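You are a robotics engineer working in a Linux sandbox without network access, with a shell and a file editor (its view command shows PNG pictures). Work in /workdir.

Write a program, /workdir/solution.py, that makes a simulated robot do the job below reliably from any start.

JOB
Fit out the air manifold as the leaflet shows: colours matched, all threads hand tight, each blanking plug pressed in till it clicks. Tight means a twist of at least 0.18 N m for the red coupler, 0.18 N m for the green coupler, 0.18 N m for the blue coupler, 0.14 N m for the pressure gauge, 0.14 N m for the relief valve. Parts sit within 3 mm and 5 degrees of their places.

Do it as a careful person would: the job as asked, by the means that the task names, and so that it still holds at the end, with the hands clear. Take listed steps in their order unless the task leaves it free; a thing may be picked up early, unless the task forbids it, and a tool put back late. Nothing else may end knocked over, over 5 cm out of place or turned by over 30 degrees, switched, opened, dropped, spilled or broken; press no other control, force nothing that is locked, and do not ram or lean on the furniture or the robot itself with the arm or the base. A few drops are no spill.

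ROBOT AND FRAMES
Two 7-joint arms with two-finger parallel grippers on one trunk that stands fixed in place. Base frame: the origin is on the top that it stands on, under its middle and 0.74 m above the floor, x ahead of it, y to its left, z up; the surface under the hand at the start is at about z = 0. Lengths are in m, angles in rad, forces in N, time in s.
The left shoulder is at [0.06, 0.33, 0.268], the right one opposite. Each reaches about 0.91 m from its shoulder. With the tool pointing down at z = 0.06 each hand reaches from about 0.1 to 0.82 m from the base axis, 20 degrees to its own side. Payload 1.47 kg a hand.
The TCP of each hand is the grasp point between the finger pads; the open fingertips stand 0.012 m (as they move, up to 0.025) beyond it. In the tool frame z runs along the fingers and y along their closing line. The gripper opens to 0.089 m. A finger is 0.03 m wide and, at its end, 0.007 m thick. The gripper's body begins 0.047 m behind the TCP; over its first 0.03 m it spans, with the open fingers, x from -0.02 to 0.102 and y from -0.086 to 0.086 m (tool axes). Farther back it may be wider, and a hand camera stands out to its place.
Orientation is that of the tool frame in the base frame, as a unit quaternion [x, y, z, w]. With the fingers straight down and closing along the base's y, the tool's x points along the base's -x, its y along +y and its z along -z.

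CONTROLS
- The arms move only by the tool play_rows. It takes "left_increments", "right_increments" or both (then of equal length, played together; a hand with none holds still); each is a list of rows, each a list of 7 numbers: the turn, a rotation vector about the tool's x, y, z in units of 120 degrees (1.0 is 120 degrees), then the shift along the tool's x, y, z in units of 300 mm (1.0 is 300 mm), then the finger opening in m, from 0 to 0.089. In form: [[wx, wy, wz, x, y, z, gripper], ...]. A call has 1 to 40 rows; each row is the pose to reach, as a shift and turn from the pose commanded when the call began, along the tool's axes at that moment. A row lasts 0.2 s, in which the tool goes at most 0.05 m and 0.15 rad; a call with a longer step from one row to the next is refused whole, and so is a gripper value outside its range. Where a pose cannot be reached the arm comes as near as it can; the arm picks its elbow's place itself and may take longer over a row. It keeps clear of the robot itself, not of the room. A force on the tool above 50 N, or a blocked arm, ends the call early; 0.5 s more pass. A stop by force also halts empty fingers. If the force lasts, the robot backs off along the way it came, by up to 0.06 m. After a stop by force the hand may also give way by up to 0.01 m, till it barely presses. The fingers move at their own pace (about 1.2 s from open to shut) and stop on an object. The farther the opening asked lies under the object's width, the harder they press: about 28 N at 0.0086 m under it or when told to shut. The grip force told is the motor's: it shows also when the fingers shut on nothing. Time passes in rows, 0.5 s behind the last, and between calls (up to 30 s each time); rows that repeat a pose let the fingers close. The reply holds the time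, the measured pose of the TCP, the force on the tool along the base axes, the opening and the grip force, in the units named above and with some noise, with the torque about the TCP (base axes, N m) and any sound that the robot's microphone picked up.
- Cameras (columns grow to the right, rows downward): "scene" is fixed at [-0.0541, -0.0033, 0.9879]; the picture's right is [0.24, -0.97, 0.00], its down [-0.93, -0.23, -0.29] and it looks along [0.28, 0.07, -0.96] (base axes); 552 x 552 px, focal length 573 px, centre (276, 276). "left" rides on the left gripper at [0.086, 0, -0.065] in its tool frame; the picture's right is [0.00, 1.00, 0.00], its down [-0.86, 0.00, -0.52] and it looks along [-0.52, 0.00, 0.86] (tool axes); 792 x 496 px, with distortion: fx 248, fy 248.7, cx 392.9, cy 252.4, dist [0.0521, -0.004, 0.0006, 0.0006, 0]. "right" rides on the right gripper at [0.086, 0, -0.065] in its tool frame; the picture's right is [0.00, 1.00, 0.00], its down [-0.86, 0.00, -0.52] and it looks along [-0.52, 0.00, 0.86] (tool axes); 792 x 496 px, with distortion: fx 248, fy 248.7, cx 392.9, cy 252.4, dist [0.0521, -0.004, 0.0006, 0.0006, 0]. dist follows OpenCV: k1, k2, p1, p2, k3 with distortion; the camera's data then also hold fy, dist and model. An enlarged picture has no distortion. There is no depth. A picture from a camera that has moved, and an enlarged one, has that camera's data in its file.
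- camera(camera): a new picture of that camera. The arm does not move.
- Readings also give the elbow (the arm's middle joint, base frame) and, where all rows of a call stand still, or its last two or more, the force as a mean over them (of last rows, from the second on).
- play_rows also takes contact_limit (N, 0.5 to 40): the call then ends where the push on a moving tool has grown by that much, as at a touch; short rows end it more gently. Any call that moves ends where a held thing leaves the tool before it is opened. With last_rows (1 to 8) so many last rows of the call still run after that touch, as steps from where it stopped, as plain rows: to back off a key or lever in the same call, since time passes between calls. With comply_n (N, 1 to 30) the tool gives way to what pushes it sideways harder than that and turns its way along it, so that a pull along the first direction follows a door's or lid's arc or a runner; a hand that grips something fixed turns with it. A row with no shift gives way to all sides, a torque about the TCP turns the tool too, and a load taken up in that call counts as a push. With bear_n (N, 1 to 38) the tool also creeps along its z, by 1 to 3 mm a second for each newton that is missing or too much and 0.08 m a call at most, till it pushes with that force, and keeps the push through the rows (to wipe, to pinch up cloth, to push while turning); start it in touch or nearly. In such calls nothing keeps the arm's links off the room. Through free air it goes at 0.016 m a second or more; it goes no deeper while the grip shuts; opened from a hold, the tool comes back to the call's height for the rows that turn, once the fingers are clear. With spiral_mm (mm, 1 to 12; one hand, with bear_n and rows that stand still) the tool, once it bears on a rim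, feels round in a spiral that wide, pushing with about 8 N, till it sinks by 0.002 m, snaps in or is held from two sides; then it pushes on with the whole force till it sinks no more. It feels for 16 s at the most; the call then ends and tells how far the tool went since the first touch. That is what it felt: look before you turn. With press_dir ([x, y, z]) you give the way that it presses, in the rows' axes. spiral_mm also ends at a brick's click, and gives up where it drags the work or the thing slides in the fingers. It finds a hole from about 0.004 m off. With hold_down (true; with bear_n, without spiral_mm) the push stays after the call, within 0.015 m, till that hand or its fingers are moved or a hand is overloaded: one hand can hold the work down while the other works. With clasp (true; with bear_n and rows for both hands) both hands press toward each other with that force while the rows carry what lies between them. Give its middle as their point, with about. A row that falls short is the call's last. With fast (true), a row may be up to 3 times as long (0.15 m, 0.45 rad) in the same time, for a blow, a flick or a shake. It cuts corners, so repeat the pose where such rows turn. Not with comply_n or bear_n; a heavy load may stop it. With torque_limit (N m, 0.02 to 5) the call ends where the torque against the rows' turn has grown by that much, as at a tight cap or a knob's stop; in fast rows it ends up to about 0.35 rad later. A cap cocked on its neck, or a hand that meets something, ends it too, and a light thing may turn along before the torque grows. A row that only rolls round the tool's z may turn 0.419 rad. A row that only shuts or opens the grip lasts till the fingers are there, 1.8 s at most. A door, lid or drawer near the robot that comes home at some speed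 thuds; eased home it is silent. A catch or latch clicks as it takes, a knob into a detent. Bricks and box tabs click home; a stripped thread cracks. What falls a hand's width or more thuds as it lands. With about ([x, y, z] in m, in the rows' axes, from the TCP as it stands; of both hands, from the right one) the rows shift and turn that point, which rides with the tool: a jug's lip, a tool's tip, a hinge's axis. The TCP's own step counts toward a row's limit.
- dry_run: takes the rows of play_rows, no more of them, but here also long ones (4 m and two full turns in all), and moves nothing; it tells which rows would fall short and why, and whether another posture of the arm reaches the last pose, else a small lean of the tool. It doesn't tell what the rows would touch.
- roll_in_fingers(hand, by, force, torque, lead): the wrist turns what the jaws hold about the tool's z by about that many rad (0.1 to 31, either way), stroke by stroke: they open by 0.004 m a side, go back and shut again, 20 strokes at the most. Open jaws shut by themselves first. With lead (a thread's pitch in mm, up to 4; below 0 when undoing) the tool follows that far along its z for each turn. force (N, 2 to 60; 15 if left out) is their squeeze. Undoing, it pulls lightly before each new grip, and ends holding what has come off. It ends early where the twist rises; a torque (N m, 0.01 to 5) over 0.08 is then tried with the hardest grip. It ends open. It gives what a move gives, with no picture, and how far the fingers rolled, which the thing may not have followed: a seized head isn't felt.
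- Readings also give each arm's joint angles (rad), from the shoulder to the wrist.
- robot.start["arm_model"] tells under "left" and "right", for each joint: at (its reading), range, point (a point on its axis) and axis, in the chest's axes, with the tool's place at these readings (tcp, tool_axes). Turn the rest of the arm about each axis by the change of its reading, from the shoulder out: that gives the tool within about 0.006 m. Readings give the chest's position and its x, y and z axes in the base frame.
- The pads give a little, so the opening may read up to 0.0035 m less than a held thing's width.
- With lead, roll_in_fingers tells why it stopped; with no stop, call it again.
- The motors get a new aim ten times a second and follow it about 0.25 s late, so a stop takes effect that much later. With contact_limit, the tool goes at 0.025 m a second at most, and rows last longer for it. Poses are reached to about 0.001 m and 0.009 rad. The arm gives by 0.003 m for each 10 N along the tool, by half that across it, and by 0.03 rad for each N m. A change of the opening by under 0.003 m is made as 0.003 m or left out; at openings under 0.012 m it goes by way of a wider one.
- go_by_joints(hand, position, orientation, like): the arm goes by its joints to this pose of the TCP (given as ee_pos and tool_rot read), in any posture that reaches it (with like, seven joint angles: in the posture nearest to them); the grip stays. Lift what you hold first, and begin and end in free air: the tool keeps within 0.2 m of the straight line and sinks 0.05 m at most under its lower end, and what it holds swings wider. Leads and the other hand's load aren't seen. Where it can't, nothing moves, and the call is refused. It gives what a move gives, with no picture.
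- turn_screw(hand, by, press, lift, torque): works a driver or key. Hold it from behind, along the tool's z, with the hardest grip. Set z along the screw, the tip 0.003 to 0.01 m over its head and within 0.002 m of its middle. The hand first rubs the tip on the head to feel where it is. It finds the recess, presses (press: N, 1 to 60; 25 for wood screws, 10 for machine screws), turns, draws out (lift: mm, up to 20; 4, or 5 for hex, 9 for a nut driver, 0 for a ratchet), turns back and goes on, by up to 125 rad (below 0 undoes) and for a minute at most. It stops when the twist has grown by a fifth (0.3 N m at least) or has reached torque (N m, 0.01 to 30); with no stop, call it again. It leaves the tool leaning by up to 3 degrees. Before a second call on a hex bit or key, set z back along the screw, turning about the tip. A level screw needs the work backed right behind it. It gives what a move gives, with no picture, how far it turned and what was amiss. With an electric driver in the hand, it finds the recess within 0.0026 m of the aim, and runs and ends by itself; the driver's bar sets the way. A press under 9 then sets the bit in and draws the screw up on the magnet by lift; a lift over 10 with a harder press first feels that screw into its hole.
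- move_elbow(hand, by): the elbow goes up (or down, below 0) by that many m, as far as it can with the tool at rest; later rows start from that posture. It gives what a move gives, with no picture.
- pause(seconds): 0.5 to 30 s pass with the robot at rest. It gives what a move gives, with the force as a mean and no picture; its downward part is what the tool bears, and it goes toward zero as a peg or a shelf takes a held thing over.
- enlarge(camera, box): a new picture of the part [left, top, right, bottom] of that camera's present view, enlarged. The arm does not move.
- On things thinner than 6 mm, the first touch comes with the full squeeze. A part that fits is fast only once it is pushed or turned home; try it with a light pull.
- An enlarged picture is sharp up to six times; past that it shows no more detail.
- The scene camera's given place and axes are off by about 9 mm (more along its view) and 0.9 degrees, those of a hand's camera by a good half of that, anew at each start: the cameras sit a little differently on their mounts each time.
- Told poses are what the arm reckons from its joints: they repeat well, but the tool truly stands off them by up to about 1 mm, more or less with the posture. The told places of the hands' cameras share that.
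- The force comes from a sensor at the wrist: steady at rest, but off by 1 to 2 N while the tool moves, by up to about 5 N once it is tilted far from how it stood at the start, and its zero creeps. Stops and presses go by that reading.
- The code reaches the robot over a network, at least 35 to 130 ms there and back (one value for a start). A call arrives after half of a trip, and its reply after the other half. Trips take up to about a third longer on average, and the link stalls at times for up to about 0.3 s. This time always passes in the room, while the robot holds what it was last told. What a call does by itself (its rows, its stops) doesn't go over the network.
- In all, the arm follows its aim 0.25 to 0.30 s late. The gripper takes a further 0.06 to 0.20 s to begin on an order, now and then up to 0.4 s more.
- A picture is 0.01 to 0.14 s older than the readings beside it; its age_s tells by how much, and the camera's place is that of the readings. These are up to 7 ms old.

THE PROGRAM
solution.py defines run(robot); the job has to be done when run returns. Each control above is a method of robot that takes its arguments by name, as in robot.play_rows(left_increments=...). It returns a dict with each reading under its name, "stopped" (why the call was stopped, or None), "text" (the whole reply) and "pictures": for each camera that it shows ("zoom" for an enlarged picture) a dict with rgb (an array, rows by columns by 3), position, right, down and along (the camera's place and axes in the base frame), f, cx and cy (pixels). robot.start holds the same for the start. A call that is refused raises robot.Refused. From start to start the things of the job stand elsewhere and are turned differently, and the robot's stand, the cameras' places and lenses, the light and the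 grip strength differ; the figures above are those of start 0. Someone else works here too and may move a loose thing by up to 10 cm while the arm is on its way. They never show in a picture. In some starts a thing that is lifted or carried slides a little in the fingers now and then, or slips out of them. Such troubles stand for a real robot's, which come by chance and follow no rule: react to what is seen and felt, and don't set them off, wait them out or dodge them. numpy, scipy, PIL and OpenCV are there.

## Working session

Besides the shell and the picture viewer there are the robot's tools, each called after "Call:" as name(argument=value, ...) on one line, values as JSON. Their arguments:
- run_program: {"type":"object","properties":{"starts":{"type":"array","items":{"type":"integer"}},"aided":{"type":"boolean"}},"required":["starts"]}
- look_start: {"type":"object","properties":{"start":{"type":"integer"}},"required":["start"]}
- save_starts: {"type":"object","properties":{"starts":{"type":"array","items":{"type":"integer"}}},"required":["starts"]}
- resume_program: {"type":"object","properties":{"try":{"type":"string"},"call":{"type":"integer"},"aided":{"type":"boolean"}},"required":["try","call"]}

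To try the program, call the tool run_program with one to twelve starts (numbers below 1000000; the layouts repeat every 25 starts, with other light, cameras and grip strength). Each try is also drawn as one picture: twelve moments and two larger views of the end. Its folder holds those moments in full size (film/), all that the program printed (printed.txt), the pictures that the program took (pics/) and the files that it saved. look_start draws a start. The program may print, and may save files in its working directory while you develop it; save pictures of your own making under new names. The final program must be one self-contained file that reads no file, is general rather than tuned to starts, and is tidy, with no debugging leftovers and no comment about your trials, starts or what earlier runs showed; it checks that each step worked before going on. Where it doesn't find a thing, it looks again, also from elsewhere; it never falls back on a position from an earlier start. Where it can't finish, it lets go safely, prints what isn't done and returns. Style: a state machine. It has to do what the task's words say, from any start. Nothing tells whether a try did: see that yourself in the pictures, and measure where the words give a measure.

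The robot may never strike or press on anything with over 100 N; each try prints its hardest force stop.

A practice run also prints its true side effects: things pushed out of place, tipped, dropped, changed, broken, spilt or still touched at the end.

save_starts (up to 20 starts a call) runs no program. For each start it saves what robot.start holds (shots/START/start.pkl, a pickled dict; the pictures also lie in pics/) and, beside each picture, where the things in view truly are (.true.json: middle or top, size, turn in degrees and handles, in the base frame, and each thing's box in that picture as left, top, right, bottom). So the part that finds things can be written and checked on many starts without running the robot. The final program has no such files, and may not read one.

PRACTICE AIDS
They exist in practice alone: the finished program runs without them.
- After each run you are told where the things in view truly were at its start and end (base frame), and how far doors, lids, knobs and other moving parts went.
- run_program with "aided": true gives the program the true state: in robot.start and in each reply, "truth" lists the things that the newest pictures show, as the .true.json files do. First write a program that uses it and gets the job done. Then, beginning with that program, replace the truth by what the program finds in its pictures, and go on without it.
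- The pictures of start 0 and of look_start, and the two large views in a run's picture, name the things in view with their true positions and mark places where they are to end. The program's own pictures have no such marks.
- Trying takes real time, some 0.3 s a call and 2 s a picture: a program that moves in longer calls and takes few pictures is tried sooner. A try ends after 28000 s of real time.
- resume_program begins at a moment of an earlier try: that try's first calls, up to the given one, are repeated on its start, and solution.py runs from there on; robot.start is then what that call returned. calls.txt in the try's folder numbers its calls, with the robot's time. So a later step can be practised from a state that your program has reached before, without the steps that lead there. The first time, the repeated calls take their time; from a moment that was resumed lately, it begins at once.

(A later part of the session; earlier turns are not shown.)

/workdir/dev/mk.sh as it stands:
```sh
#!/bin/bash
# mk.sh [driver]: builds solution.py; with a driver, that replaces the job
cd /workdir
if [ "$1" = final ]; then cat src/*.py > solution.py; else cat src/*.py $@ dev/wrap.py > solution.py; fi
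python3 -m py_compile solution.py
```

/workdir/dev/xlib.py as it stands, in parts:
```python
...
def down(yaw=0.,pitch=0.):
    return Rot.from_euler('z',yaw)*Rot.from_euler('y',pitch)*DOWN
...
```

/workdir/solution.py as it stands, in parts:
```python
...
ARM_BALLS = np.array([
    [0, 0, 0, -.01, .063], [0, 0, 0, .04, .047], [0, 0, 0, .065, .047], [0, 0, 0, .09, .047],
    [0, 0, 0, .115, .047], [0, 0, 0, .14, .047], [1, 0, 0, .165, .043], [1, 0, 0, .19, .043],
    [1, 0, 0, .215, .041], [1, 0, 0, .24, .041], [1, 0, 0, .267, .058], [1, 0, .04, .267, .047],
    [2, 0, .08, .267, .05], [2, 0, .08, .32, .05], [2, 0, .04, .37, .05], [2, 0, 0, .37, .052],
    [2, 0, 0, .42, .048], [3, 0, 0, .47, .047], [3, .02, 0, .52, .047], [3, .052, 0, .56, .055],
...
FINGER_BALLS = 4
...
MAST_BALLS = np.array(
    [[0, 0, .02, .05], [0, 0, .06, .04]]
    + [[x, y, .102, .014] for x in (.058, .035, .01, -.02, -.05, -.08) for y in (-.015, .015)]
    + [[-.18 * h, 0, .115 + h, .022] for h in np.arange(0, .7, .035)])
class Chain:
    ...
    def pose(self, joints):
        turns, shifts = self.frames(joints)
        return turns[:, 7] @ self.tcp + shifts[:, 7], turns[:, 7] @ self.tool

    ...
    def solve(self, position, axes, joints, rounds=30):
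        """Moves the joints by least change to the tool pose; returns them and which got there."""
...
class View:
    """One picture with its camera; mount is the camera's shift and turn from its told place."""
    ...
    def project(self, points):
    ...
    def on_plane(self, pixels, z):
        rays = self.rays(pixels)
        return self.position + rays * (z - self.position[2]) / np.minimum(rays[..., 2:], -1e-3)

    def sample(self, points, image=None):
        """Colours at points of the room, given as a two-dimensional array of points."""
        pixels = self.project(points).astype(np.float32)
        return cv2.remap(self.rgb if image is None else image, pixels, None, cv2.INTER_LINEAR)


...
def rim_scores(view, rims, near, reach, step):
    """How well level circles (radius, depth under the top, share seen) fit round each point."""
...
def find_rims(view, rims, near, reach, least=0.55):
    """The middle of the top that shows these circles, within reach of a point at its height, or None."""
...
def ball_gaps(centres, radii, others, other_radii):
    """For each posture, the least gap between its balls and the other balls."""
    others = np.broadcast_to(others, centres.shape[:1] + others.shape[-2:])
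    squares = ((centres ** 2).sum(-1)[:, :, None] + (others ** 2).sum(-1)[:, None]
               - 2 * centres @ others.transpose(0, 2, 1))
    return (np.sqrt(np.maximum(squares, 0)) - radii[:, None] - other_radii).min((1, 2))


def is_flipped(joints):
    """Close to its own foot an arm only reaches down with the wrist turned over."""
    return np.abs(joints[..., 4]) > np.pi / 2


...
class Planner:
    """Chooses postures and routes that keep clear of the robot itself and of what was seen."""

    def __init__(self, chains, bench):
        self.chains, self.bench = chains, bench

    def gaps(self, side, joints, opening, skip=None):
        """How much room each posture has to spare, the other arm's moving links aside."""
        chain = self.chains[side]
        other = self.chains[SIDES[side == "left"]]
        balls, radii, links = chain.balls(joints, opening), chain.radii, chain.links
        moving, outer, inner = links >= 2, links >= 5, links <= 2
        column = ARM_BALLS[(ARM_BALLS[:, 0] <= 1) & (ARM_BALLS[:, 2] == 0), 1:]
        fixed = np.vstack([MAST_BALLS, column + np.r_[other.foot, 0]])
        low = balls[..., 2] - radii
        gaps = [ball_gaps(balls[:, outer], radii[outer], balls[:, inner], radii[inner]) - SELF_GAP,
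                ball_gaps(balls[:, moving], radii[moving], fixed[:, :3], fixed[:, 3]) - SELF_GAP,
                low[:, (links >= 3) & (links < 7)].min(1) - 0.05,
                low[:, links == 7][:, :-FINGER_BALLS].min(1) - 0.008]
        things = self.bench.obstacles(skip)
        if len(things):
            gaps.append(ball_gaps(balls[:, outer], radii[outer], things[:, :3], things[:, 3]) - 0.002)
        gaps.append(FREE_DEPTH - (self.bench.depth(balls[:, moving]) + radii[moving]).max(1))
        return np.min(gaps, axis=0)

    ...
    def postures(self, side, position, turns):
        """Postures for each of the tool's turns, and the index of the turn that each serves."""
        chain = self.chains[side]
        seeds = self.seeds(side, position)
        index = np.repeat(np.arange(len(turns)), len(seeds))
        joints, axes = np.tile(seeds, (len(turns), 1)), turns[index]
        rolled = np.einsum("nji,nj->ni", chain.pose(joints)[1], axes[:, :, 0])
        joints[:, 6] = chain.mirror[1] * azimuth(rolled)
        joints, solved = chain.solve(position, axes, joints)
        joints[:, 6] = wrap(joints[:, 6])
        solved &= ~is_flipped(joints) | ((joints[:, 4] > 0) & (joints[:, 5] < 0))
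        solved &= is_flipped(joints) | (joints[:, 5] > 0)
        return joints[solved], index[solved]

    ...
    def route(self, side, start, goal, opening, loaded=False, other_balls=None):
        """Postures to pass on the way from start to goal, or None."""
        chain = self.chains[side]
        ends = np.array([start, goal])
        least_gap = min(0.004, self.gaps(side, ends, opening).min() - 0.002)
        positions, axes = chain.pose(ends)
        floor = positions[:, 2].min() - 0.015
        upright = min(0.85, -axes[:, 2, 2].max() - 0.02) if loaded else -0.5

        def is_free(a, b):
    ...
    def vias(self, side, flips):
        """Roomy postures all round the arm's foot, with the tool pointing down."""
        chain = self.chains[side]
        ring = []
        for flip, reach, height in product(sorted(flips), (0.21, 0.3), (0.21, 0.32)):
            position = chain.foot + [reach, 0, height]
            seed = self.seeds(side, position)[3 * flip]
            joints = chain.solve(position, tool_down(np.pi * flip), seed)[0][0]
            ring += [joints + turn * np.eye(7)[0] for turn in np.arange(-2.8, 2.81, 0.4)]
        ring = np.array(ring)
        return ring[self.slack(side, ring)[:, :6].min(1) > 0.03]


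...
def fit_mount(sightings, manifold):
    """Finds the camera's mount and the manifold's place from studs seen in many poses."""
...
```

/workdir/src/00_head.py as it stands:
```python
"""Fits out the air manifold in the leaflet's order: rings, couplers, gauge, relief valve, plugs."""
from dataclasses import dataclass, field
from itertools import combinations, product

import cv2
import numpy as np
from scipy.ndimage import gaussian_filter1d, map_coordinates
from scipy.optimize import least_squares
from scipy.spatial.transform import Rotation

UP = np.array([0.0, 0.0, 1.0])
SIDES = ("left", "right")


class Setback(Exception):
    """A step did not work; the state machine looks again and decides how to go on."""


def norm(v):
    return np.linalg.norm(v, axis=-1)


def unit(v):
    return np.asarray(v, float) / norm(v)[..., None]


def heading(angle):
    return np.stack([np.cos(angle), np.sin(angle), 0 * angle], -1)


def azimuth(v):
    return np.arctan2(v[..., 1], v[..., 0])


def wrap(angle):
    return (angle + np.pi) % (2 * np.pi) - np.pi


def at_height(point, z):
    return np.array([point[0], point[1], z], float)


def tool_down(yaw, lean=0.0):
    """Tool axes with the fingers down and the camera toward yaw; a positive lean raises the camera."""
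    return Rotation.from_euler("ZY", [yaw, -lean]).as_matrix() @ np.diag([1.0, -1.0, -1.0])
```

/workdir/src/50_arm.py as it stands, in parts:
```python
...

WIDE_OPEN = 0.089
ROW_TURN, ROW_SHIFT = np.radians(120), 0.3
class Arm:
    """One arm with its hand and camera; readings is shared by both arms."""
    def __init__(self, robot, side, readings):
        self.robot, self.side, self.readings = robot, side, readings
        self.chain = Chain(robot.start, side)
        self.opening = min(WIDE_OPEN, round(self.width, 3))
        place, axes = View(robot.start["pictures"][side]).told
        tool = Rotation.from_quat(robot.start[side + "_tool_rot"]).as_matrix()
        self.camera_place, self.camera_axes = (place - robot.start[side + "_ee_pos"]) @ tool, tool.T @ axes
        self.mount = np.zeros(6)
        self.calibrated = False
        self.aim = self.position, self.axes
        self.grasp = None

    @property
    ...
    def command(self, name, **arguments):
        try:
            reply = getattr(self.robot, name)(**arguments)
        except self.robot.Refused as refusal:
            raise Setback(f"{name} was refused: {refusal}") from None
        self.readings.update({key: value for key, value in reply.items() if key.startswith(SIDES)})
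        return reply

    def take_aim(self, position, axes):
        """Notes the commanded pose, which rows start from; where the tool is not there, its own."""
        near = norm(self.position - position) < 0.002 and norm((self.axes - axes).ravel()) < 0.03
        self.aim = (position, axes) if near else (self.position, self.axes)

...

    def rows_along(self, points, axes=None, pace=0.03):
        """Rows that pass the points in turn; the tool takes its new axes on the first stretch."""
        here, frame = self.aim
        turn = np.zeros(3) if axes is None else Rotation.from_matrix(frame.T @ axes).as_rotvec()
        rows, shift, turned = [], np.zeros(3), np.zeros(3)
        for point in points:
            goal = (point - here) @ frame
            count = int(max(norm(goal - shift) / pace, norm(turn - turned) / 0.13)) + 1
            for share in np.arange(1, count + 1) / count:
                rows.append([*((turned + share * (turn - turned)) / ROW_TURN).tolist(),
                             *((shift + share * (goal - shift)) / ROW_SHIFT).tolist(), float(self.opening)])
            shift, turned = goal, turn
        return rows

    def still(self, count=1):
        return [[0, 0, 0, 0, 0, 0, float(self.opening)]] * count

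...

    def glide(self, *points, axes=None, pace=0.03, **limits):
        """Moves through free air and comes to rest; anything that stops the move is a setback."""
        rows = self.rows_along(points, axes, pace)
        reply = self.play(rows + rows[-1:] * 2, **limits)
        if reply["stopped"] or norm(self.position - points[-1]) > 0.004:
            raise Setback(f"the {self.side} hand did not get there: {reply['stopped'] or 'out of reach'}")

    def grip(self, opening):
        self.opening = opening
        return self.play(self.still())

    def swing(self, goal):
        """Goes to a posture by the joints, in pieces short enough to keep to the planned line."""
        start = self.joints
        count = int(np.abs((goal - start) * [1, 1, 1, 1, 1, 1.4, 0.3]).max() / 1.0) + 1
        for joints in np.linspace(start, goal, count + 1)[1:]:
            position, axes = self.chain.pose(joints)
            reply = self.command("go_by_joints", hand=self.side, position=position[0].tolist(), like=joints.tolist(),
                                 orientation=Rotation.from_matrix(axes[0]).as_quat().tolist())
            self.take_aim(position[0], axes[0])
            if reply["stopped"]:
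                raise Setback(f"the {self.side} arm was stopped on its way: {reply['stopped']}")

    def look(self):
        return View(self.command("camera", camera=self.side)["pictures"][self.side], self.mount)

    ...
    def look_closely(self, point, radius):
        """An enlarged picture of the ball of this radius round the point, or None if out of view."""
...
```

View /workdir/v/a.png

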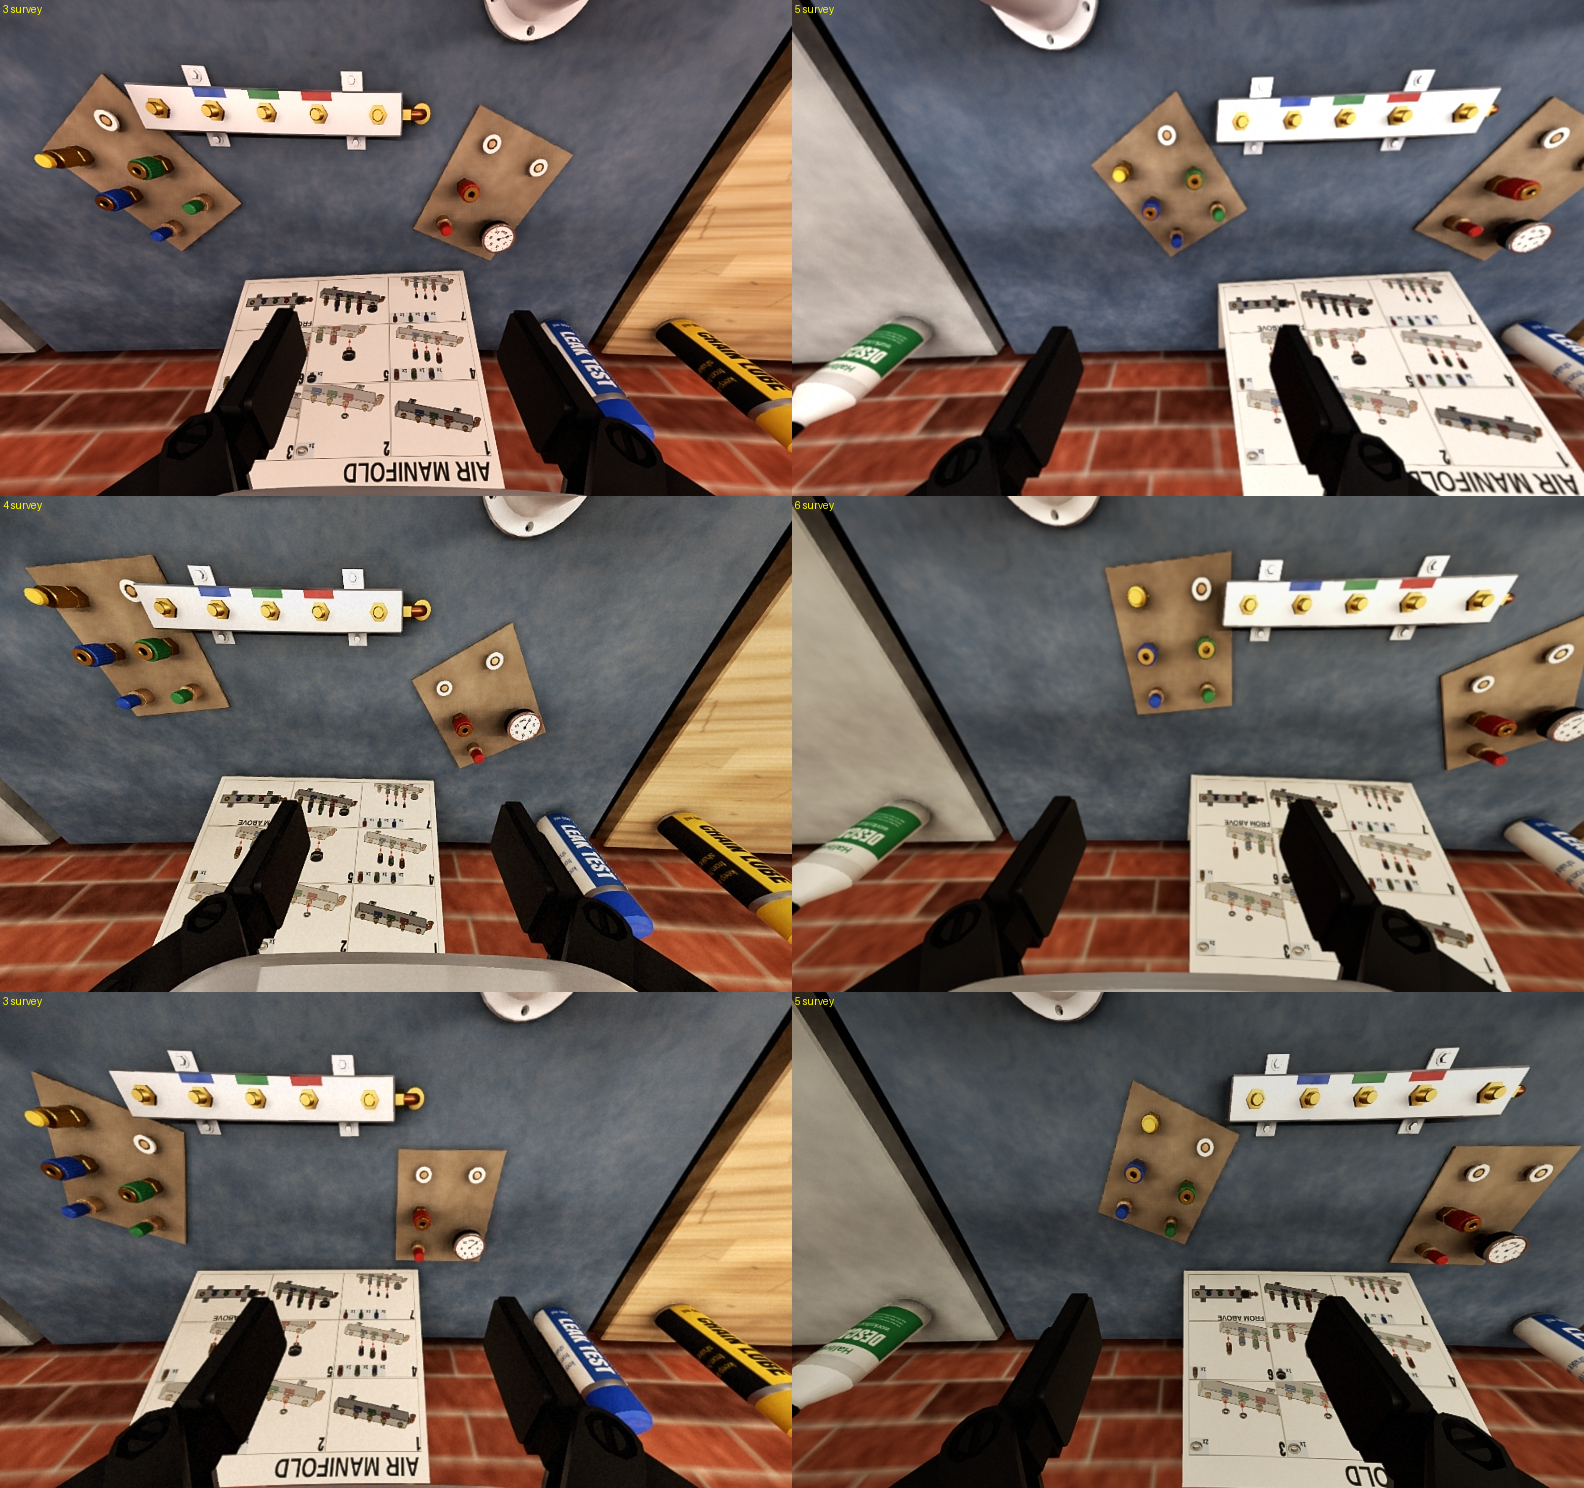

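```bash
cd /workdir && cat > src/30_find.py <<'E'


# ---------------------------------------------------------------- the things of the job

COLOURS = ("red", "green", "blue")
HUES = {"red": (0, 13, 0.45), "green": (132, 40, 0.25), "blue": (228, 20, 0.42), "yellow": (50, 13, 0.4)}
BOARD_TOP, MANIFOLD_TOP, COLLAR_TOP = 0.005, 0.042, 0.046
TAG_OFFSET = 0.0165
PORTS = {"gauge": 0.135, "red": 0.062, "green": 0.0, "blue": -0.062, "valve": -0.125}
STUD_TOPS = {"gauge": 0.055, "red": 0.059, "green": 0.059, "blue": 0.059, "valve": 0.055}
STUD_RIMS = ((0.0053, 0, 1), (0.0062, 0.001, 0.4))
THREAD_PITCH_MM = 1.337


@dataclass(frozen=True)
class Kind:
    """A sort of part. Heights are those of its top; rims are the circles that its top shows."""
    name: str
    rims: tuple
    length: float
    width: float
    heights: tuple
    beyond: float
    seated: float
    fitted: float
    twist: float = 0.0


RING = Kind("sealing ring", ((0.0068, 0, 1), (0.0119, 0, 1)), length=0.004, width=0.024,
            heights=(0.017, 0.009, 0.004), beyond=0.0185, seated=0.050, fitted=0.050)
COUPLER = Kind("coupler", ((0.0103, 0, 1), (0.0042, 0.001, 1)), length=0.046, width=0.027,
               heights=(0.051, 0.046), beyond=-0.008, seated=0.1005, fitted=0.096, twist=0.28)
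GAUGE = Kind("pressure gauge", ((0.0214, 0, 1), (0.0248, 0, 1)), length=0.038, width=0.050,
             heights=(0.043, 0.038), beyond=0.001, seated=0.0885, fitted=0.084, twist=0.23)
VALVE = Kind("relief valve", ((0.008, 0.001, 1), (0.0066, 0, 1)), length=0.048, width=0.024,
             heights=(0.053, 0.048), beyond=-0.010, seated=0.0985, fitted=0.094, twist=0.23)
PLUG = Kind("blanking plug", ((0.0086, 0.0015, 1), (0.0068, 0, 1)), length=0.039, width=0.018,
            heights=(0.046,), beyond=0.006, seated=0.1215, fitted=0.120)
KINDS = (GAUGE, COUPLER, VALVE, RING, PLUG)


@dataclass(eq=False)
class Part:
    kind: Kind
    colour: str
    top: np.ndarray


@dataclass(eq=False)
class Step:
    """One part to be fitted to one port."""
    kind: Kind
    port: str
    done: bool = False
    setbacks: int = 0

    @property
    def colour(self):
        return self.port if self.kind in (COUPLER, PLUG) else None

    def __str__(self):
        return f"{self.kind.name} on the {self.port} port"


@dataclass
class Manifold:
    """Where the manifold lies: its middle stud at table height, and the way to its inlet."""
    middle: np.ndarray
    along: np.ndarray

    @property
    def back(self):
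        return np.cross(self.along, UP)

    def stud(self, port):
        return at_height(self.middle + PORTS[port] * self.along, STUD_TOPS[port])

    def covers(self, point):
        offset = point - self.middle
        return -0.155 < offset @ self.along < 0.205 and abs(offset @ self.back) < 0.025


class Bench:
    """What is known of the things on the table."""

    def __init__(self):
        self.manifold = None
        self.loose = []
        self.port_tops = dict(STUD_TOPS)

    def note(self, part):
        """Enters a part that was seen, in place of its earlier sighting and of what stood there."""
        def is_outdated(old):
            same = (old.kind, old.colour) == (part.kind, part.colour) and part.kind is not RING
            return same or norm((old.top - part.top)[:2]) < 0.018
        self.loose = [old for old in self.loose if not is_outdated(old)] + [part]

    def forget(self, part):
        self.loose = [other for other in self.loose if other is not part]

    def parts_for(self, step):
        return [part for part in self.loose if (part.kind, part.colour) == (step.kind, step.colour)]

    def depth(self, points):
        """How far points lie behind the manifold, toward the leaflet and the wall."""
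        if self.manifold is None:
            return points[..., 0] - 0.2
        return (points - self.manifold.middle) @ self.manifold.back

    def room_to_wall(self, points):
        return 0.44 - self.depth(points)

    def room_to_leaflet(self, points):
        """Distance from the strip along the wall in which the leaflet leans and tall things stand."""
        return np.maximum((0.14 + 0.73 * points[..., 2] - self.depth(points)) / 1.24, points[..., 2] - 0.29)

    def obstacles(self, skip=None):
        """Balls that cover the manifold and the parts, without those that stand at skip."""
        if self.manifold is None:
            return np.zeros((0, 4))
        balls = [[*(self.manifold.middle + along * self.manifold.along)[:2], 0.019, 0.022]
                 for along in np.arange(-0.13, 0.2, 0.015)]
        posts = [(self.manifold.stud(port), top, 0.025 if port == "gauge" and top > 0.07 else 0.013)
                 for port, top in self.port_tops.items()]
        posts += [(part.top, part.top[2], part.kind.width / 2) for part in self.loose]
        for place, top, radius in posts:
            if skip is None or norm((place - skip)[:2]) > 0.018:
                balls += [[*place[:2], z, radius] for z in np.arange(top - 0.6 * radius, -radius, -radius)]
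        return np.array(balls)


# ---------------------------------------------------------------- finding things

def hue_of(rgb):
    return cv2.cvtColor(np.float32(rgb) / 255, cv2.COLOR_RGB2HSV)


def colour_mask(rgb, colour):
    hsv = hue_of(cv2.GaussianBlur(rgb, (0, 0), 0.7))
    hue, spread, strength = HUES[colour]
    return (np.abs((hsv[..., 0] - hue + 180) % 360 - 180) < spread) & (hsv[..., 1] > strength) & (hsv[..., 2] > 0.1)


def blobs(view, mask, z):
    """Middle and area of each patch of the mask, as if it lay level at this height."""
    count, labels, stats, middles = cv2.connectedComponentsWithStats(mask.astype(np.uint8))
    found = []
    for k in range(1, count):
        if stats[k, cv2.CC_STAT_AREA] >= 6:
            middle, right, below = view.on_plane(middles[k] + [[0, 0], [1, 0], [0, 1]], z)
            found.append((middle, stats[k, cv2.CC_STAT_AREA] * norm(np.cross(right - middle, below - middle))))
    return found


def find_manifold(view):
    """Looks for the red, green and blue tags in a row; gives the manifold or None."""
    tags = [[middle for middle, area in blobs(view, colour_mask(view.rgb, colour), MANIFOLD_TOP)
             if 1.2e-4 < area < 1.2e-3 and norm(middle) < 0.8] for colour in COLOURS]
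    best, least = None, 0.014
    for red, green in product(*tags[:2]):
        if abs(norm(red - green) - PORTS["red"]) > 0.01:
            continue
        for blue in tags[2]:
            misfit = norm(red + blue - 2 * green) + abs(norm(red - blue) - 2 * PORTS["red"])
            along = unit(red - blue)
            if misfit < least and along[1] > 0:
                middle = (red + green + blue) / 3 + TAG_OFFSET * np.cross(along, UP)
                best, least = Manifold(at_height(middle, 0), along), misfit
    return best


def band_colours(view, middle, inner, outer):
    """The picture's colours in a level band between two circles."""
    spokes = heading(np.linspace(0, 2 * np.pi, 48, endpoint=False))
    return view.sample(middle + spokes[:, None] * np.linspace(inner, outer, 6)[:, None])


def identify(view, kind, top):
    """The part whose top was outlined here, or None if the colours are not those of its kind."""
    if kind in (COUPLER, PLUG):
        band = band_colours(view, *((top - 0.004 * UP, 0.0112, 0.0128) if kind is COUPLER else (top, 0.001, 0.006)))
        shares = {colour: colour_mask(band, colour).mean() for colour in COLOURS}
        colour = max(shares, key=shares.get)
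        return Part(kind, colour, top) if shares[colour] > (0.45 if kind is COUPLER else 0.9) else None
    if kind is VALVE:
        fits = colour_mask(band_colours(view, top, 0.001, 0.006), "yellow").mean() > 0.9
    else:
        band = hue_of(band_colours(view, top, *((0.008, 0.011) if kind is RING else (0.005, 0.02))))
        fits = np.median(band[..., 1]) < 0.3 and np.median(band[..., 2]) > 0.25
    return Part(kind, None, top) if fits else None


def find_parts(view, middle, reach):
    """The upright parts in a square of the table."""
    found = []
    for kind in KINDS:
        step = 0.0008 if kind is GAUGE else 0.0004
        scores, grid = rim_scores(view, kind.rims, at_height(middle, kind.heights[0]), reach, step)
        peaks = (scores == cv2.dilate(scores, np.ones((25, 25)))) & (scores > (0.45 if kind is PLUG else 0.6))
        for top in grid[peaks][np.argsort(-scores[peaks])]:
            if all(norm((top - other.top)[:2]) > other.kind.width / 2 + 0.008 for other in found):
                part = identify(view, kind, top)
                found += [part] if part else []
    return found
E
cat > src/40_plan.py <<'E'


# ---------------------------------------------------------------- postures and routes

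TRAVEL_HEIGHT, LOOKOUT_HEIGHT = 0.195, 0.34
SELF_GAP = 0.023
LEANS = (0.0, -0.13, -0.24)
ALL_YAWS = np.arange(-np.pi, np.pi, np.pi / 15)


def ball_gaps(centres, radii, others, other_radii):
    """For each posture, the least gap between its balls and the other balls."""
    others = np.broadcast_to(others, centres.shape[:1] + others.shape[-2:])
    squares = ((centres ** 2).sum(-1)[:, :, None] + (others ** 2).sum(-1)[:, None]
               - 2 * centres @ others.transpose(0, 2, 1))
    return (np.sqrt(np.maximum(squares, 0)) - radii[:, None] - other_radii).min((1, 2))


def is_flipped(joints):
    """Close to its own foot an arm only reaches down with the wrist turned over."""
    return np.abs(joints[..., 4]) > np.pi / 2


@dataclass
class Station:
    """A way to bring one hand down to a point: the tool's turn, and its places and postures from the top down."""
    side: str
    cost: float
    yaw: float
    lean: float
    places: np.ndarray
    postures: np.ndarray

    @property
    def axes(self):
        return tool_down(self.yaw, self.lean)

    @property
    def flipped(self):
        return bool(is_flipped(self.postures[0]))


class Planner:
    """Chooses postures and routes that keep clear of the robot itself and of what was seen."""

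    def __init__(self, chains, bench):
        self.chains, self.bench = chains, bench

    def gaps(self, side, joints, opening, skip=None):
        """How much room each posture has to spare, the other arm's moving links aside."""
        chain = self.chains[side]
        other = self.chains[SIDES[side == "left"]]
        balls, radii, links = chain.balls(joints, opening), chain.radii, chain.links
        moving, outer, inner = links >= 2, links >= 5, links <= 2
        column = ARM_BALLS[(ARM_BALLS[:, 0] <= 1) & (ARM_BALLS[:, 2] == 0), 1:]
        fixed = np.vstack([MAST_BALLS, column + np.r_[other.foot, 0]])
        low = balls[..., 2] - radii
        gaps = [ball_gaps(balls[:, outer], radii[outer], balls[:, inner], radii[inner]) - SELF_GAP,
                ball_gaps(balls[:, moving], radii[moving], fixed[:, :3], fixed[:, 3]) - SELF_GAP,
                low[:, (links >= 3) & (links < 7)].min(1) - 0.05,
                low[:, links == 7][:, :-FINGER_BALLS].min(1) - 0.008,
                (self.bench.room_to_wall(balls) - radii).min(1)]
        things = self.bench.obstacles(skip)
        if len(things):
            gaps.append(ball_gaps(balls[:, outer], radii[outer], things[:, :3], things[:, 3]) - 0.001)
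        return np.min(gaps, axis=0)

    def room_to_leaflet(self, side, joints, opening):
        chain = self.chains[side]
        return (self.bench.room_to_leaflet(chain.balls(joints, opening)) - chain.radii).min(1)

    def slack(self, side, joints):
        limits = self.chains[side].limits
        return np.minimum(joints - limits[:, 0], limits[:, 1] - joints)

    def seeds(self, side, position):
        chain = self.chains[side]
        turn = chain.mirror[1] * azimuth(position - chain.foot)
        plain = [[turn + s, -0.5, -s, 2.5, -s / 2, 1.1, 0] for s in (0, -0.6, 0.6)]
        flipped = [[turn + s, -0.5, -0.8 * s, 2.7, 2.7, -0.9, 0] for s in (0.6, 1.0, 1.4)]
        return np.array(plain + flipped)

    def postures(self, side, position, turns):
        """Postures for each of the tool's turns, and the index of the turn that each serves."""
        chain = self.chains[side]
        seeds = self.seeds(side, position)
        index = np.repeat(np.arange(len(turns)), len(seeds))
        joints, axes = np.tile(seeds, (len(turns), 1)), turns[index]
        rolled = np.einsum("nji,nj->ni", chain.pose(joints)[1], axes[:, :, 0])
        joints[:, 6] = chain.mirror[1] * azimuth(rolled)
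        joints, solved = chain.solve(position, axes, joints)
        joints[:, 6] = wrap(joints[:, 6])
        solved &= ~is_flipped(joints) | ((joints[:, 4] > 0) & (joints[:, 5] < 0))
        solved &= is_flipped(joints) | (joints[:, 5] > 0)
        return joints[solved], index[solved]

    def clear_of_shoulders(self, point, room):
        """The point, moved out level until it lies that far from both shoulders and the mast."""
        for foot in [chain.foot for chain in self.chains.values()] + [np.zeros(3)]:
            away = at_height(point, 0) - foot
            point = point + unit(away) * max(0.0, room - norm(away))
        return point

    def stations(self, side, point, opening, now, lean=0.0, beyond=0.0, roll=0.0, yaws=ALL_YAWS):
        """All ways to bring a spot that lies beyond the TCP down to the point, the best first."""
        chain = self.chains[side]
        turns = np.array([tool_down(yaw, lean) for yaw in yaws])
        top = self.clear_of_shoulders(at_height(point, max(point[2], TRAVEL_HEIGHT)), 0.165)
        joints, index = self.postures(side, top, turns)
        if not len(joints):
            return []
        goal = point - beyond * turns[index, :, 2]
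        over = goal + np.clip(top[2] - goal[:, 2:], 0, 0.05) * UP
        places = np.stack([np.broadcast_to(top, goal.shape), (top + over) / 2, over, goal], 1)
        postures, fits = [joints], np.ones(len(joints), bool)
        for k in (1, 2, 3):
            joints, solved = chain.solve(places[:, k], turns[index], joints, rounds=8)
            postures.append(joints)
            fits &= solved
        postures += [joints + turn * np.eye(7)[6] for turn in (-roll, -roll / 2, roll / 2, roll) if turn]
        postures = np.stack(postures, 1)
        flat = postures.reshape(-1, 7)
        gaps = self.gaps(side, flat, opening, point).reshape(len(postures), -1).min(1)
        room = self.room_to_leaflet(side, flat, opening).reshape(len(postures), -1).min(1)
        slack = self.slack(side, postures).min(1)
        fits &= (gaps > 0) & (slack.min(1) > 0.04)
        cost = (3 * np.maximum(0, 1 - gaps / 0.02) ** 2 + 25 * np.maximum(0, 0.02 - room)
                + 2 * (np.maximum(0, 1 - slack / [.4, .4, .4, .2, .2, .3, .5]) ** 2).sum(1)
                + 0.3 * np.abs(postures[:, 0, 2]) + 0.04 * np.abs(postures[:, 0] - now).sum(1)
                + 12 * abs(lean) + 3 * is_flipped(joints) + 3 * (is_flipped(joints) != is_flipped(now))
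                + 4 * max(0, norm(at_height(point, 0) - chain.foot) - 0.45))
        return [Station(side, cost[k], yaws[index[k]], lean, places[k], postures[k])
                for k in np.argsort(cost) if fits[k]]

    def leg(self, start, goal):
        return np.linspace(start, goal, 2 + int(np.abs(goal - start).max() / 0.1))

    def route(self, side, start, goal, opening, other_balls, loaded=False):
        """Postures to pass on the way from start to goal, or None."""
        chain = self.chains[side]
        ends = np.array([start, goal])
        least_gap = min(0.004, self.gaps(side, ends, opening).min() - 0.002)
        least_room = min(0.02, self.room_to_leaflet(side, ends, opening).min() - 0.005)
        least_apart = min(0.04, ball_gaps(chain.balls(ends, opening), chain.radii, *other_balls).min() - 0.002)
        positions, axes = chain.pose(ends)
        floor = min(positions[:, 2].min(), TRAVEL_HEIGHT) - 0.012
        upright = min(0.9, -axes[:, 2, 2].max() - 0.02) if loaded else -0.5

        def is_free(a, b):
            joints = self.leg(a, b)
            positions, axes = chain.pose(joints)
            return (positions[:, 2].min() > floor and -axes[:, 2, 2].max() > upright
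                    and self.room_to_leaflet(side, joints, opening).min() >= least_room
                    and ball_gaps(chain.balls(joints, opening), chain.radii, *other_balls).min() >= least_apart
                    and self.gaps(side, joints, opening).min() >= least_gap)

        if is_free(start, goal):
            return [goal]
        vias = self.vias(side, {bool(flip) for flip in is_flipped(ends)})
        vias = np.vstack([np.c_[vias[:, :6], np.full(len(vias), roll)]
                          for roll in (start[6], ends[:, 6].mean(), goal[6])])
        vias = vias[(self.gaps(side, vias, opening) > 0.01) & (self.room_to_leaflet(side, vias, opening) > least_room)]
        out, back = norm(vias - start), norm(vias - goal)
        leaves = [k for k in np.argsort(out)[:60] if is_free(start, vias[k])]
        arrives = [k for k in np.argsort(back)[:60] if is_free(vias[k], goal)]
        pairs = sorted(product(leaves, arrives),
                       key=lambda p: out[p[0]] + norm(vias[p[0]] - vias[p[1]]) + back[p[1]] + (p[0] != p[1]))
        for a, b in pairs[:400]:
            if a == b or is_free(vias[a], vias[b]):
                return [vias[a], goal] if a == b else [vias[a], vias[b], goal]
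        return None

    def vias(self, side, flips):
        """Roomy postures all round the arm's foot, with the tool pointing down."""
        chain = self.chains[side]
        ring = []
        for flip, reach, height in product(sorted(flips), (0.22, 0.3), (0.22, 0.32, 0.4)):
            position = chain.foot + [reach, 0, height]
            seed = self.seeds(side, position)[3 * flip]
            joints, solved = chain.solve(position, tool_down(np.pi * flip), seed)
            ring += [joints[0] + turn * np.eye(7)[0] for turn in np.arange(-2.0, 2.01, 0.33) if solved[0]]
        ring = np.array(ring)
        return ring[self.slack(side, ring)[:, :6].min(1) > 0.03]

    def parking(self, side, now, opening, avoid):
        """High postures that leave room for the balls to avoid, the best first."""
        chain = self.chains[side]
        vias = self.vias(side, {bool(is_flipped(now))})
        vias = np.vstack([np.c_[vias[:, :6], np.full(len(vias), roll)] for roll in (now[6], 0)])
        positions = chain.pose(vias)[0]
        vias = vias[(positions[:, 2] > 0.3) & (positions[:, 0] > chain.foot[0])]
        vias = vias[(self.gaps(side, vias, opening) > 0.01) & (self.room_to_leaflet(side, vias, opening) > 0.02)]
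        apart = ball_gaps(chain.balls(vias, opening), chain.radii, *avoid)
        return vias[np.argsort(norm(vias - now) - 30 * np.minimum(apart, 0.14))]
E
python3 - <<'E'
s=open('/workdir/src/50_arm.py').read()
old=s[s.index("    def take_aim(self"):s.index("    def rows_along(self")]
new='''    def aim_here(self):
        """Rows start from the commanded pose; after a stop or a touch that is the tool's own."""
        self.aim = self.position, self.axes

    def play(self, rows, **limits):
        reply = self.command("play_rows", **{self.side + "_increments": rows}, **limits)
        here, frame = self.aim
        self.aim = (here + frame @ rows[-1][3:6] * ROW_SHIFT,
                    frame @ Rotation.from_rotvec(np.array(rows[-1][:3]) * ROW_TURN).as_matrix())
        if reply["stopped"] or "bear_n" in limits:
            self.aim_here()
        return reply

'''
s=s.replace(old,new)
old=s[s.index("    def glide(self"):s.index("    def grip(self")]
new='''    def glide(self, *points, axes=None, pace=0.03, **limits):
        """Moves through free air and comes to rest; anything that stops the move is a setback."""
        for remaining in (points, points[-1:]):
            rows = self.rows_along(remaining, axes, pace)
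            reply = self.play(rows + rows[-1:] * 2, **limits)
            if reply["stopped"]:
                raise Setback(f"the {self.side} hand was stopped: {reply['stopped']}")
            if norm(self.position - points[-1]) < 0.0015:
                return
            self.aim_here()
        if norm(self.position - points[-1]) > 0.004:
            raise Setback(f"the {self.side} hand does not reach its goal")

    def feel_along(self, point, force, pace=0.002):
        """Moves slowly toward the point; tells whether it met this force on the way."""
        rows = self.rows_along([point], pace=max(pace, norm(point - self.aim[0]) / 36))
        return bool(self.play(rows + rows[-1:] * 2, contact_limit=force)["stopped"])

'''
s=s.replace(old,new)
old=s[s.index("    def swing(self"):s.index("    def look(self")]
new='''    def swing(self, goal, stride=1.0):
        """Goes to a posture by the joints, in pieces short enough to keep to the planned line."""
        start = self.joints
        count = int(np.abs((goal - start) * [1, 1, 1, 1, 1, 1.4, 0.3]).max() / stride) + 1
        for joints in np.linspace(start, goal, count + 1)[1:]:
            (position,), (axes,) = self.chain.pose(joints)
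            try:
                reply = self.command("go_by_joints", hand=self.side, position=position.tolist(), like=joints.tolist(),
                                     orientation=Rotation.from_matrix(axes).as_quat().tolist())
            except Setback:
                if stride < 0.2:
                    raise
                self.swing(joints, stride / 3)
                continue
            self.aim = position, axes
            if reply["stopped"]:
                self.aim_here()
                raise Setback(f"the {self.side} arm was stopped on its way: {reply['stopped']}")

'''
s=s.replace(old,new)
s=s.replace('''        self.calibrated = False
''','').replace('''        self.grasp = None
''','')
s=s.replace('''        self.readings.update({key''','''        self.sounds += [line for line in reply["text"].splitlines() if line.startswith("heard")]
        self.readings.update({key''')
s=s.replace("        self.mount = np.zeros(6)\n","        self.mount = np.zeros(6)\n        self.sounds = []\n")
open('/workdir/src/50_arm.py','w').write(s)
E
cat > src/60_job.py <<'E'


# ---------------------------------------------------------------- the job

class State(Enum):
    ORIENT = auto()
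    CALIBRATE = auto()
    SURVEY = auto()
    CHOOSE = auto()
    SEARCH = auto()
    GRASP = auto()
    CARRY = auto()
    SEAT = auto()
    TIGHTEN = auto()
    PRESS = auto()
    CHECK = auto()
    RECOVER = auto()
    FINISH = auto()
    END = auto()


class Job:
    """The state machine; each state is a method that gives the next state."""

    def __init__(self, robot):
        self.robot = robot
        readings = dict(robot.start)
        self.arms = {side: Arm(robot, side, readings) for side in SIDES}
        self.bench = Bench()
        self.planner = Planner({side: arm.chain for side, arm in self.arms.items()}, self.bench)
        self.steps = ([Step(RING, colour) for colour in COLOURS] + [Step(COUPLER, colour) for colour in COLOURS]
                      + [Step(GAUGE, "gauge"), Step(VALVE, "valve")] + [Step(PLUG, colour) for colour in COLOURS])
        self.step = self.part = self.arm = self.pick = self.place = None
        self.last_seen = None

    def run(self):
        state = State.ORIENT
        while state is not State.END:
            try:
                state = getattr(self, state.name.lower())()
            except Setback as setback:
                print(f"{self.step or state.name.lower()}: {setback}")
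                state = State.RECOVER

    # ------------------------------------------------------------ getting about

    def other(self, arm):
        return self.arms[SIDES[arm.side == "left"]]

    def best_station(self, point, opening=WIDE_OPEN, **options):
        stations = [station for side, arm in self.arms.items()
                    for station in self.planner.stations(side, point, opening, arm.joints, **options)[:1]]
        return min(stations, key=lambda station: station.cost, default=None)

    def follow_route(self, arm, goal, loaded=False):
        route = self.planner.route(arm.side, arm.joints, goal, arm.opening, self.other(arm).balls(), loaded)
        for joints in route or ():
            arm.swing(joints)
        return route is not None

    def make_way(self, arm, *stations, gap=0.06):
        """Parks the other arm if it stands in the way of these stations."""
        idle = self.other(arm)
        tops = [arm.joints] + [station.postures[0] for station in stations]
        postures = np.vstack([self.planner.leg(*pair) for pair in zip(tops, tops[1:])]
                             + [station.postures for station in stations])
        balls = arm.chain.balls(postures, WIDE_OPEN)[:, arm.chain.links >= 3].reshape(-1, 3)
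        radii = np.tile(arm.chain.radii[arm.chain.links >= 3], len(postures))
        centres, own = (values[idle.chain.links >= 3] for values in idle.balls())
        if ball_gaps(centres[None], own, balls, radii)[0] < gap:
            for joints in self.planner.parking(idle.side, idle.joints, idle.opening, (balls, radii))[:4]:
                if self.follow_route(idle, joints):
                    break

    def travel(self, station, loaded=False):
        """Brings the station's arm to its top, and gives that arm."""
        arm = self.arms[station.side]
        for gap in (0.06, 0.14):
            self.make_way(arm, station, gap=gap)
            if self.follow_route(arm, station.postures[0], loaded):
                return arm
        raise Setback(f"no free way for the {arm.side} arm")

    def rise(self, arm):
        """Takes a hand straight up out of the work and on to travelling height."""
        here = arm.aim[0]
        if here[2] < TRAVEL_HEIGHT - 0.005:
            top = self.planner.clear_of_shoulders(at_height(here, TRAVEL_HEIGHT), 0.165)
            arm.glide(at_height(here, min(here[2] + 0.055, TRAVEL_HEIGHT)), top, pace=0.02)

    # ------------------------------------------------------------ looking

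    def look_out_over(self, point, **options):
        """Brings a hand high over the point, and gives its arm or None."""
        station = self.best_station(self.planner.clear_of_shoulders(at_height(point, LOOKOUT_HEIGHT), 0.24), **options)
        if station is None:
            return None
        arm = self.travel(station)
        if arm.opening < WIDE_OPEN:
            arm.grip(WIDE_OPEN)
        return arm

    def scan(self, arm, middle, tiles):
        """Notes the parts in a square of tiles by tiles enlarged pictures round the middle."""
        offsets = (np.arange(tiles) - (tiles - 1) / 2) * 0.14
        for x, y in product(offsets, offsets):
            tile = at_height(middle + [x, y, 0], 0.03)
            view = arm.look_closely(tile, 0.105)
            for part in find_parts(view, tile, 0.073) if view else ():
                if not self.bench.manifold.covers(part.top):
                    self.bench.note(part)

    def sight(self, arm, rims, near, reach):
        return find_rims(arm.look_closely(near, reach + rims[0][0] + 0.008), rims, near, reach)

    # ------------------------------------------------------------ states

    def orient(self):
        """Finds the manifold."""
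        for arm in self.arms.values():
            arm.glide(at_height(arm.position, max(arm.position[2], LOOKOUT_HEIGHT)))
        for picture in self.robot.start["pictures"].values():
            self.bench.manifold = self.bench.manifold or find_manifold(View(picture))
        spots = [np.array([0.27, y, 0]) for y in (0.15, -0.15, 0.4, -0.4)]
        for spot in ([self.bench.manifold.middle] if self.bench.manifold else []) + spots:
            arm = self.look_out_over(spot)
            manifold = arm and find_manifold(arm.look())
            if manifold:
                self.bench.manifold = manifold
                return State.CALIBRATE
        return State.CALIBRATE if self.bench.manifold else State.FINISH

    def calibrate(self):
        """Finds how each hand's camera sits on its mount, from the bare studs."""
        for arm in self.arms.values():
            manifold = self.bench.manifold
            spots = [at_height(manifold.stud(port) + depth * manifold.back, 0.11)
                     for port, depth in product(PORTS, (0, 0.05))]
            spots.sort(key=lambda spot: abs(norm(at_height(spot, 0) - arm.chain.foot) - 0.32))
            stations = [station for spot in spots[:6] for station in
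                        self.planner.stations(arm.side, spot, arm.opening, arm.joints, roll=1.2)[:1]]
            station = min(stations, key=lambda station: station.cost)
            self.travel(station)
            spot = station.places[-1]
            ports = sorted(PORTS, key=lambda port: norm(manifold.stud(port) - spot))[:3]
            aside = 0.06 * unit(at_height(spot, 0) - arm.chain.foot)
            sightings, reach = [], 0.028
            for place, turn in ((spot + 0.07 * UP, 0), (spot + 0.07 * UP, -1.1), (spot, -1.1), (spot, 0), (spot, 1.1),
                                (spot + aside + 0.04 * UP, 0)):
                arm.glide(place, axes=tool_down(station.yaw + turn))
                for port in ports:
                    stud = self.bench.manifold.stud(port)
                    view = arm.look_closely(stud, reach + 0.008)
                    seen = find_rims(view, STUD_RIMS, stud, reach)
                    if seen is not None:
                        sightings.append((view, port, view.project(seen)))
                if len(sightings) >= 2:
                    arm.mount, self.bench.manifold, misfit = fit_mount(sightings, manifold)
                    reach = 0.014
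            print(arm.side, len(sightings), misfit * 1e3, arm.mount * 1e3, self.bench.manifold)
            self.rise(arm)
        return State.SURVEY

    def survey(self):
        """Looks over the table at both ends of the manifold, where the boards lie."""
        manifold = self.bench.manifold
        for along in (0.3, -0.29):
            middle = manifold.middle + along * manifold.along + 0.06 * manifold.back
            arm = self.look_out_over(middle)
            if arm:
                self.scan(arm, middle, 3)
        return State.CHOOSE

    def choose(self):
        """Takes the next step of the leaflet, and picks the part, the arm and its stations."""
        self.step = step = next((step for step in self.steps if not step.done), None)
        if step is None:
            return State.FINISH
        parts = self.bench.parts_for(step)
        if not parts:
            return State.SEARCH
        kind, opening = step.kind, step.kind.width + 0.018
        target = at_height(self.bench.manifold.stud(step.port), kind.seated)
        plans = []
        for lean in LEANS:
            for side, arm in self.arms.items():
                places = self.planner.stations(side, target, opening, arm.joints, lean, kind.beyond,
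                                               roll=0.5 if kind.twist and not lean else 0)
                for part in parts if places else ():
                    picks = self.planner.stations(side, part.top, opening, arm.joints, lean, kind.beyond)
                    plans += [(pick.cost + place.cost + 0.1 * norm(pick.postures[0] - place.postures[0]), part, pick, place)
                              for pick, place in product(picks, places) if pick.flipped == place.flipped]
            if plans:
                _, self.part, self.pick, self.place = min(plans, key=lambda plan: plan[0])
                return State.GRASP
        raise Setback("no arm reaches both the part and its port")

    def search(self):
        """Looks for a part that is not where it was seen."""
        raise Setback("not found")

    def grasp(self):
        """Comes down over the part, looks at it closely and takes it."""
        kind, station = self.step.kind, self.pick
        self.arm = arm = self.arms[station.side]
        self.make_way(arm, self.pick, self.place)
        arm.grip(kind.width + 0.018)
        self.travel(station)
        top = self.sight(arm, kind.rims, self.part.top, 0.012)
        if top is not None:
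            arm.glide(top - kind.beyond * station.axes[:, 2] + (0.04 - min(kind.beyond, 0.01)) * UP, axes=station.axes)
            top = self.sight(arm, kind.rims, top, 0.005)
        if top is None:
            self.last_seen = self.part.top
            self.bench.forget(self.part)
            raise Setback("the part is not where it was seen")
        goal = top - kind.beyond * station.axes[:, 2]
        arm.glide(at_height(goal, arm.aim[0][2] - 0.004))
        if arm.feel_along(goal, 5, pace=0.004):
            raise Setback("the fingers met something on the way down")
        arm.grip(kind.width - (0.003 if kind is RING else 0.011))
        if abs(arm.width - kind.width) > 0.004:
            raise Setback("the fingers did not close on the part")
        self.bench.forget(self.part)
        self.in_hand()
        arm.glide(goal + 0.02 * UP, pace=0.005)
        self.rise(arm)
        return State.CARRY

    def in_hand(self):
        """Where the held part's top lies, from the TCP along the base axes."""
        arm, kind = self.arm, self.step.kind
        near = arm.position + kind.beyond * arm.axes[:, 2]
        view = arm.look_closely(near - kind.length / 2 * UP, 0.036)
        return kind.beyond * arm.axes[:, 2]

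    def carry(self):
        """Brings the part over its port and sights the port once more."""
        kind, arm, station = self.step.kind, self.arm, self.place
        self.travel(station, loaded=True)
        rims, height = (COUPLER.rims, COUPLER.fitted) if kind is PLUG else (STUD_RIMS, STUD_TOPS[self.step.port])
        mouth = at_height(self.bench.manifold.stud(self.step.port), height)
        arm.glide(mouth + (kind.length + 0.025) * UP - kind.beyond * station.axes[:, 2], axes=station.axes)
        seen = self.sight(arm, rims, mouth, 0.004)
        self.mouth = mouth if seen is None else seen
        self.offset = self.in_hand()
        return State.SEAT

    def seat(self):
        """Lowers the part onto its stud or into its coupler, feeling for the way in."""
        kind, arm = self.step.kind, self.arm
        goal = at_height(self.mouth, kind.seated) - self.offset
        arm.glide(self.mouth + (kind.length + 0.004) * UP - self.offset, pace=0.01)
        arm.feel_along(goal - 0.003 * UP, 7)
        if arm.position[2] > goal[2] + 0.0018:
            arm.play(arm.still(10), bear_n=10, spiral_mm=3, press_dir=(-UP @ arm.aim[1]).tolist())
        if arm.position[2] > goal[2] + 0.0018:
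            raise Setback("the part does not go down on its port")
        arm.sounds.clear()
        arm.grip(kind.width + 0.012)
        self.bench.port_tops[self.step.port] = max(kind.seated, self.mouth[2])
        return State.TIGHTEN if kind.twist else State.PRESS if kind is PLUG else State.CHECK

    def tighten(self):
        """Rolls the seated part down its thread until the twist is reached."""
        kind, arm = self.step.kind, self.arm
        arm.glide(at_height(self.mouth, kind.seated + kind.beyond), axes=tool_down(self.place.yaw))
        for _ in range(5):
            reply = arm.command("roll_in_fingers", hand=arm.side, by=31, lead=THREAD_PITCH_MM, torque=kind.twist)
            arm.aim_here()
            if "twist" in reply["text"]:
                return State.CHECK
            if reply["stopped"]:
                raise Setback(f"the turning was stopped: {reply['stopped']}")
        raise Setback("the thread does not come tight")

    def press(self):
        """Pushes the plug home with the closed fingertips."""
        arm = self.arm
        top = at_height(self.mouth, PLUG.seated + FINGERTIP)
        arm.glide(top + 0.008 * UP, axes=tool_down(self.place.yaw))
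        arm.grip(0.0)
        arm.feel_along(top - 0.004 * UP, 4)
        for force in (30, 38):
            arm.play(arm.still(8), bear_n=force)
            if arm.sounds:
                break
        arm.glide(top + 0.008 * UP)
        if not arm.sounds:
            raise Setback("the plug does not click")
        return State.CHECK

    def check(self):
        """Looks whether the part stands at its fitted height on its port."""
        kind, arm = self.step.kind, self.arm
        top = at_height(self.mouth, kind.fitted)
        arm.glide(at_height(arm.aim[0], top[2] + 0.05))
        view = arm.look_closely(top, 0.018 + kind.width / 2)
        seen = find_rims(view, kind.rims[::-1] if kind is RING else kind.rims, top, 0.008, 0.4)
        self.rise(arm)
        if seen is None:
            raise Setback("the part is not seen on its port")
        ray = unit(seen - view.position)
        proud = ray[2] * ((top - seen)[:2] @ ray[:2]) / (ray[:2] @ ray[:2])
        print(self.step, "proud", round(proud * 1e3, 2))
        if abs(proud) > 0.0025:
            raise Setback("the part does not stand at its height")
        self.step.done = True
        return State.CHOOSE

    def recover(self):
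        return State.FINISH

    def finish(self):
        """Takes the hands clear and tells what is not done."""
        for step in self.steps:
            if not step.done:
                print(f"not done: {step}")
        return State.END


def run(robot):
    Job(robot).run()
E
sed -i 's/^from dataclasses import dataclass, field/from dataclasses import dataclass\nfrom enum import Enum, auto/; s/from itertools import combinations, product/from itertools import product/; s/import gaussian_filter1d, map_coordinates/import gaussian_filter1d/' src/00_head.py
sed -i 's/^WIDE_OPEN = 0.089/WIDE_OPEN = 0.089\nFINGERTIP = 0.0247/' src/50_arm.py
cat > dev/trace.py <<'E'

# ---- development tracing
def _traced(name):
    f = getattr(Job, name)
    def g(self, *a, **k):
        SPY.tag = f"{name} {self.step.port + ' ' + self.step.kind.name if self.step else ''}"; t = time.process_time(); n = SPY.n
        if name == 'grasp': print(f'[{n}] {self.step}: {self.pick.side} flip={self.pick.flipped} lean={self.pick.lean} cost={self.pick.cost:.1f}+{self.place.cost:.1f}')
        r = f(self, *a, **k)
        if name == 'survey':
            print('found', len(self.bench.loose))
            for p in self.bench.loose:
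                ts = [t for t in SPY.truth or [] if p.kind.name in t['name'] and (p.colour or '') in t['name']]
                e = min([norm((np.array(t['centre']) - p.top)[:2]) for t in ts], default=0)
                if e > 0.003: print('   off', p.kind.name, p.colour, p.top, e)
        return r
    setattr(Job, name, g)
for _s in State:
    if hasattr(Job, _s.name.lower()): _traced(_s.name.lower())
E
dev/mk.sh dev/trace.py && cp solution.py /tmp/s.py && python3 -m pyflakes solution.py 2>/dev/null | head
```

```text
(no output)
```

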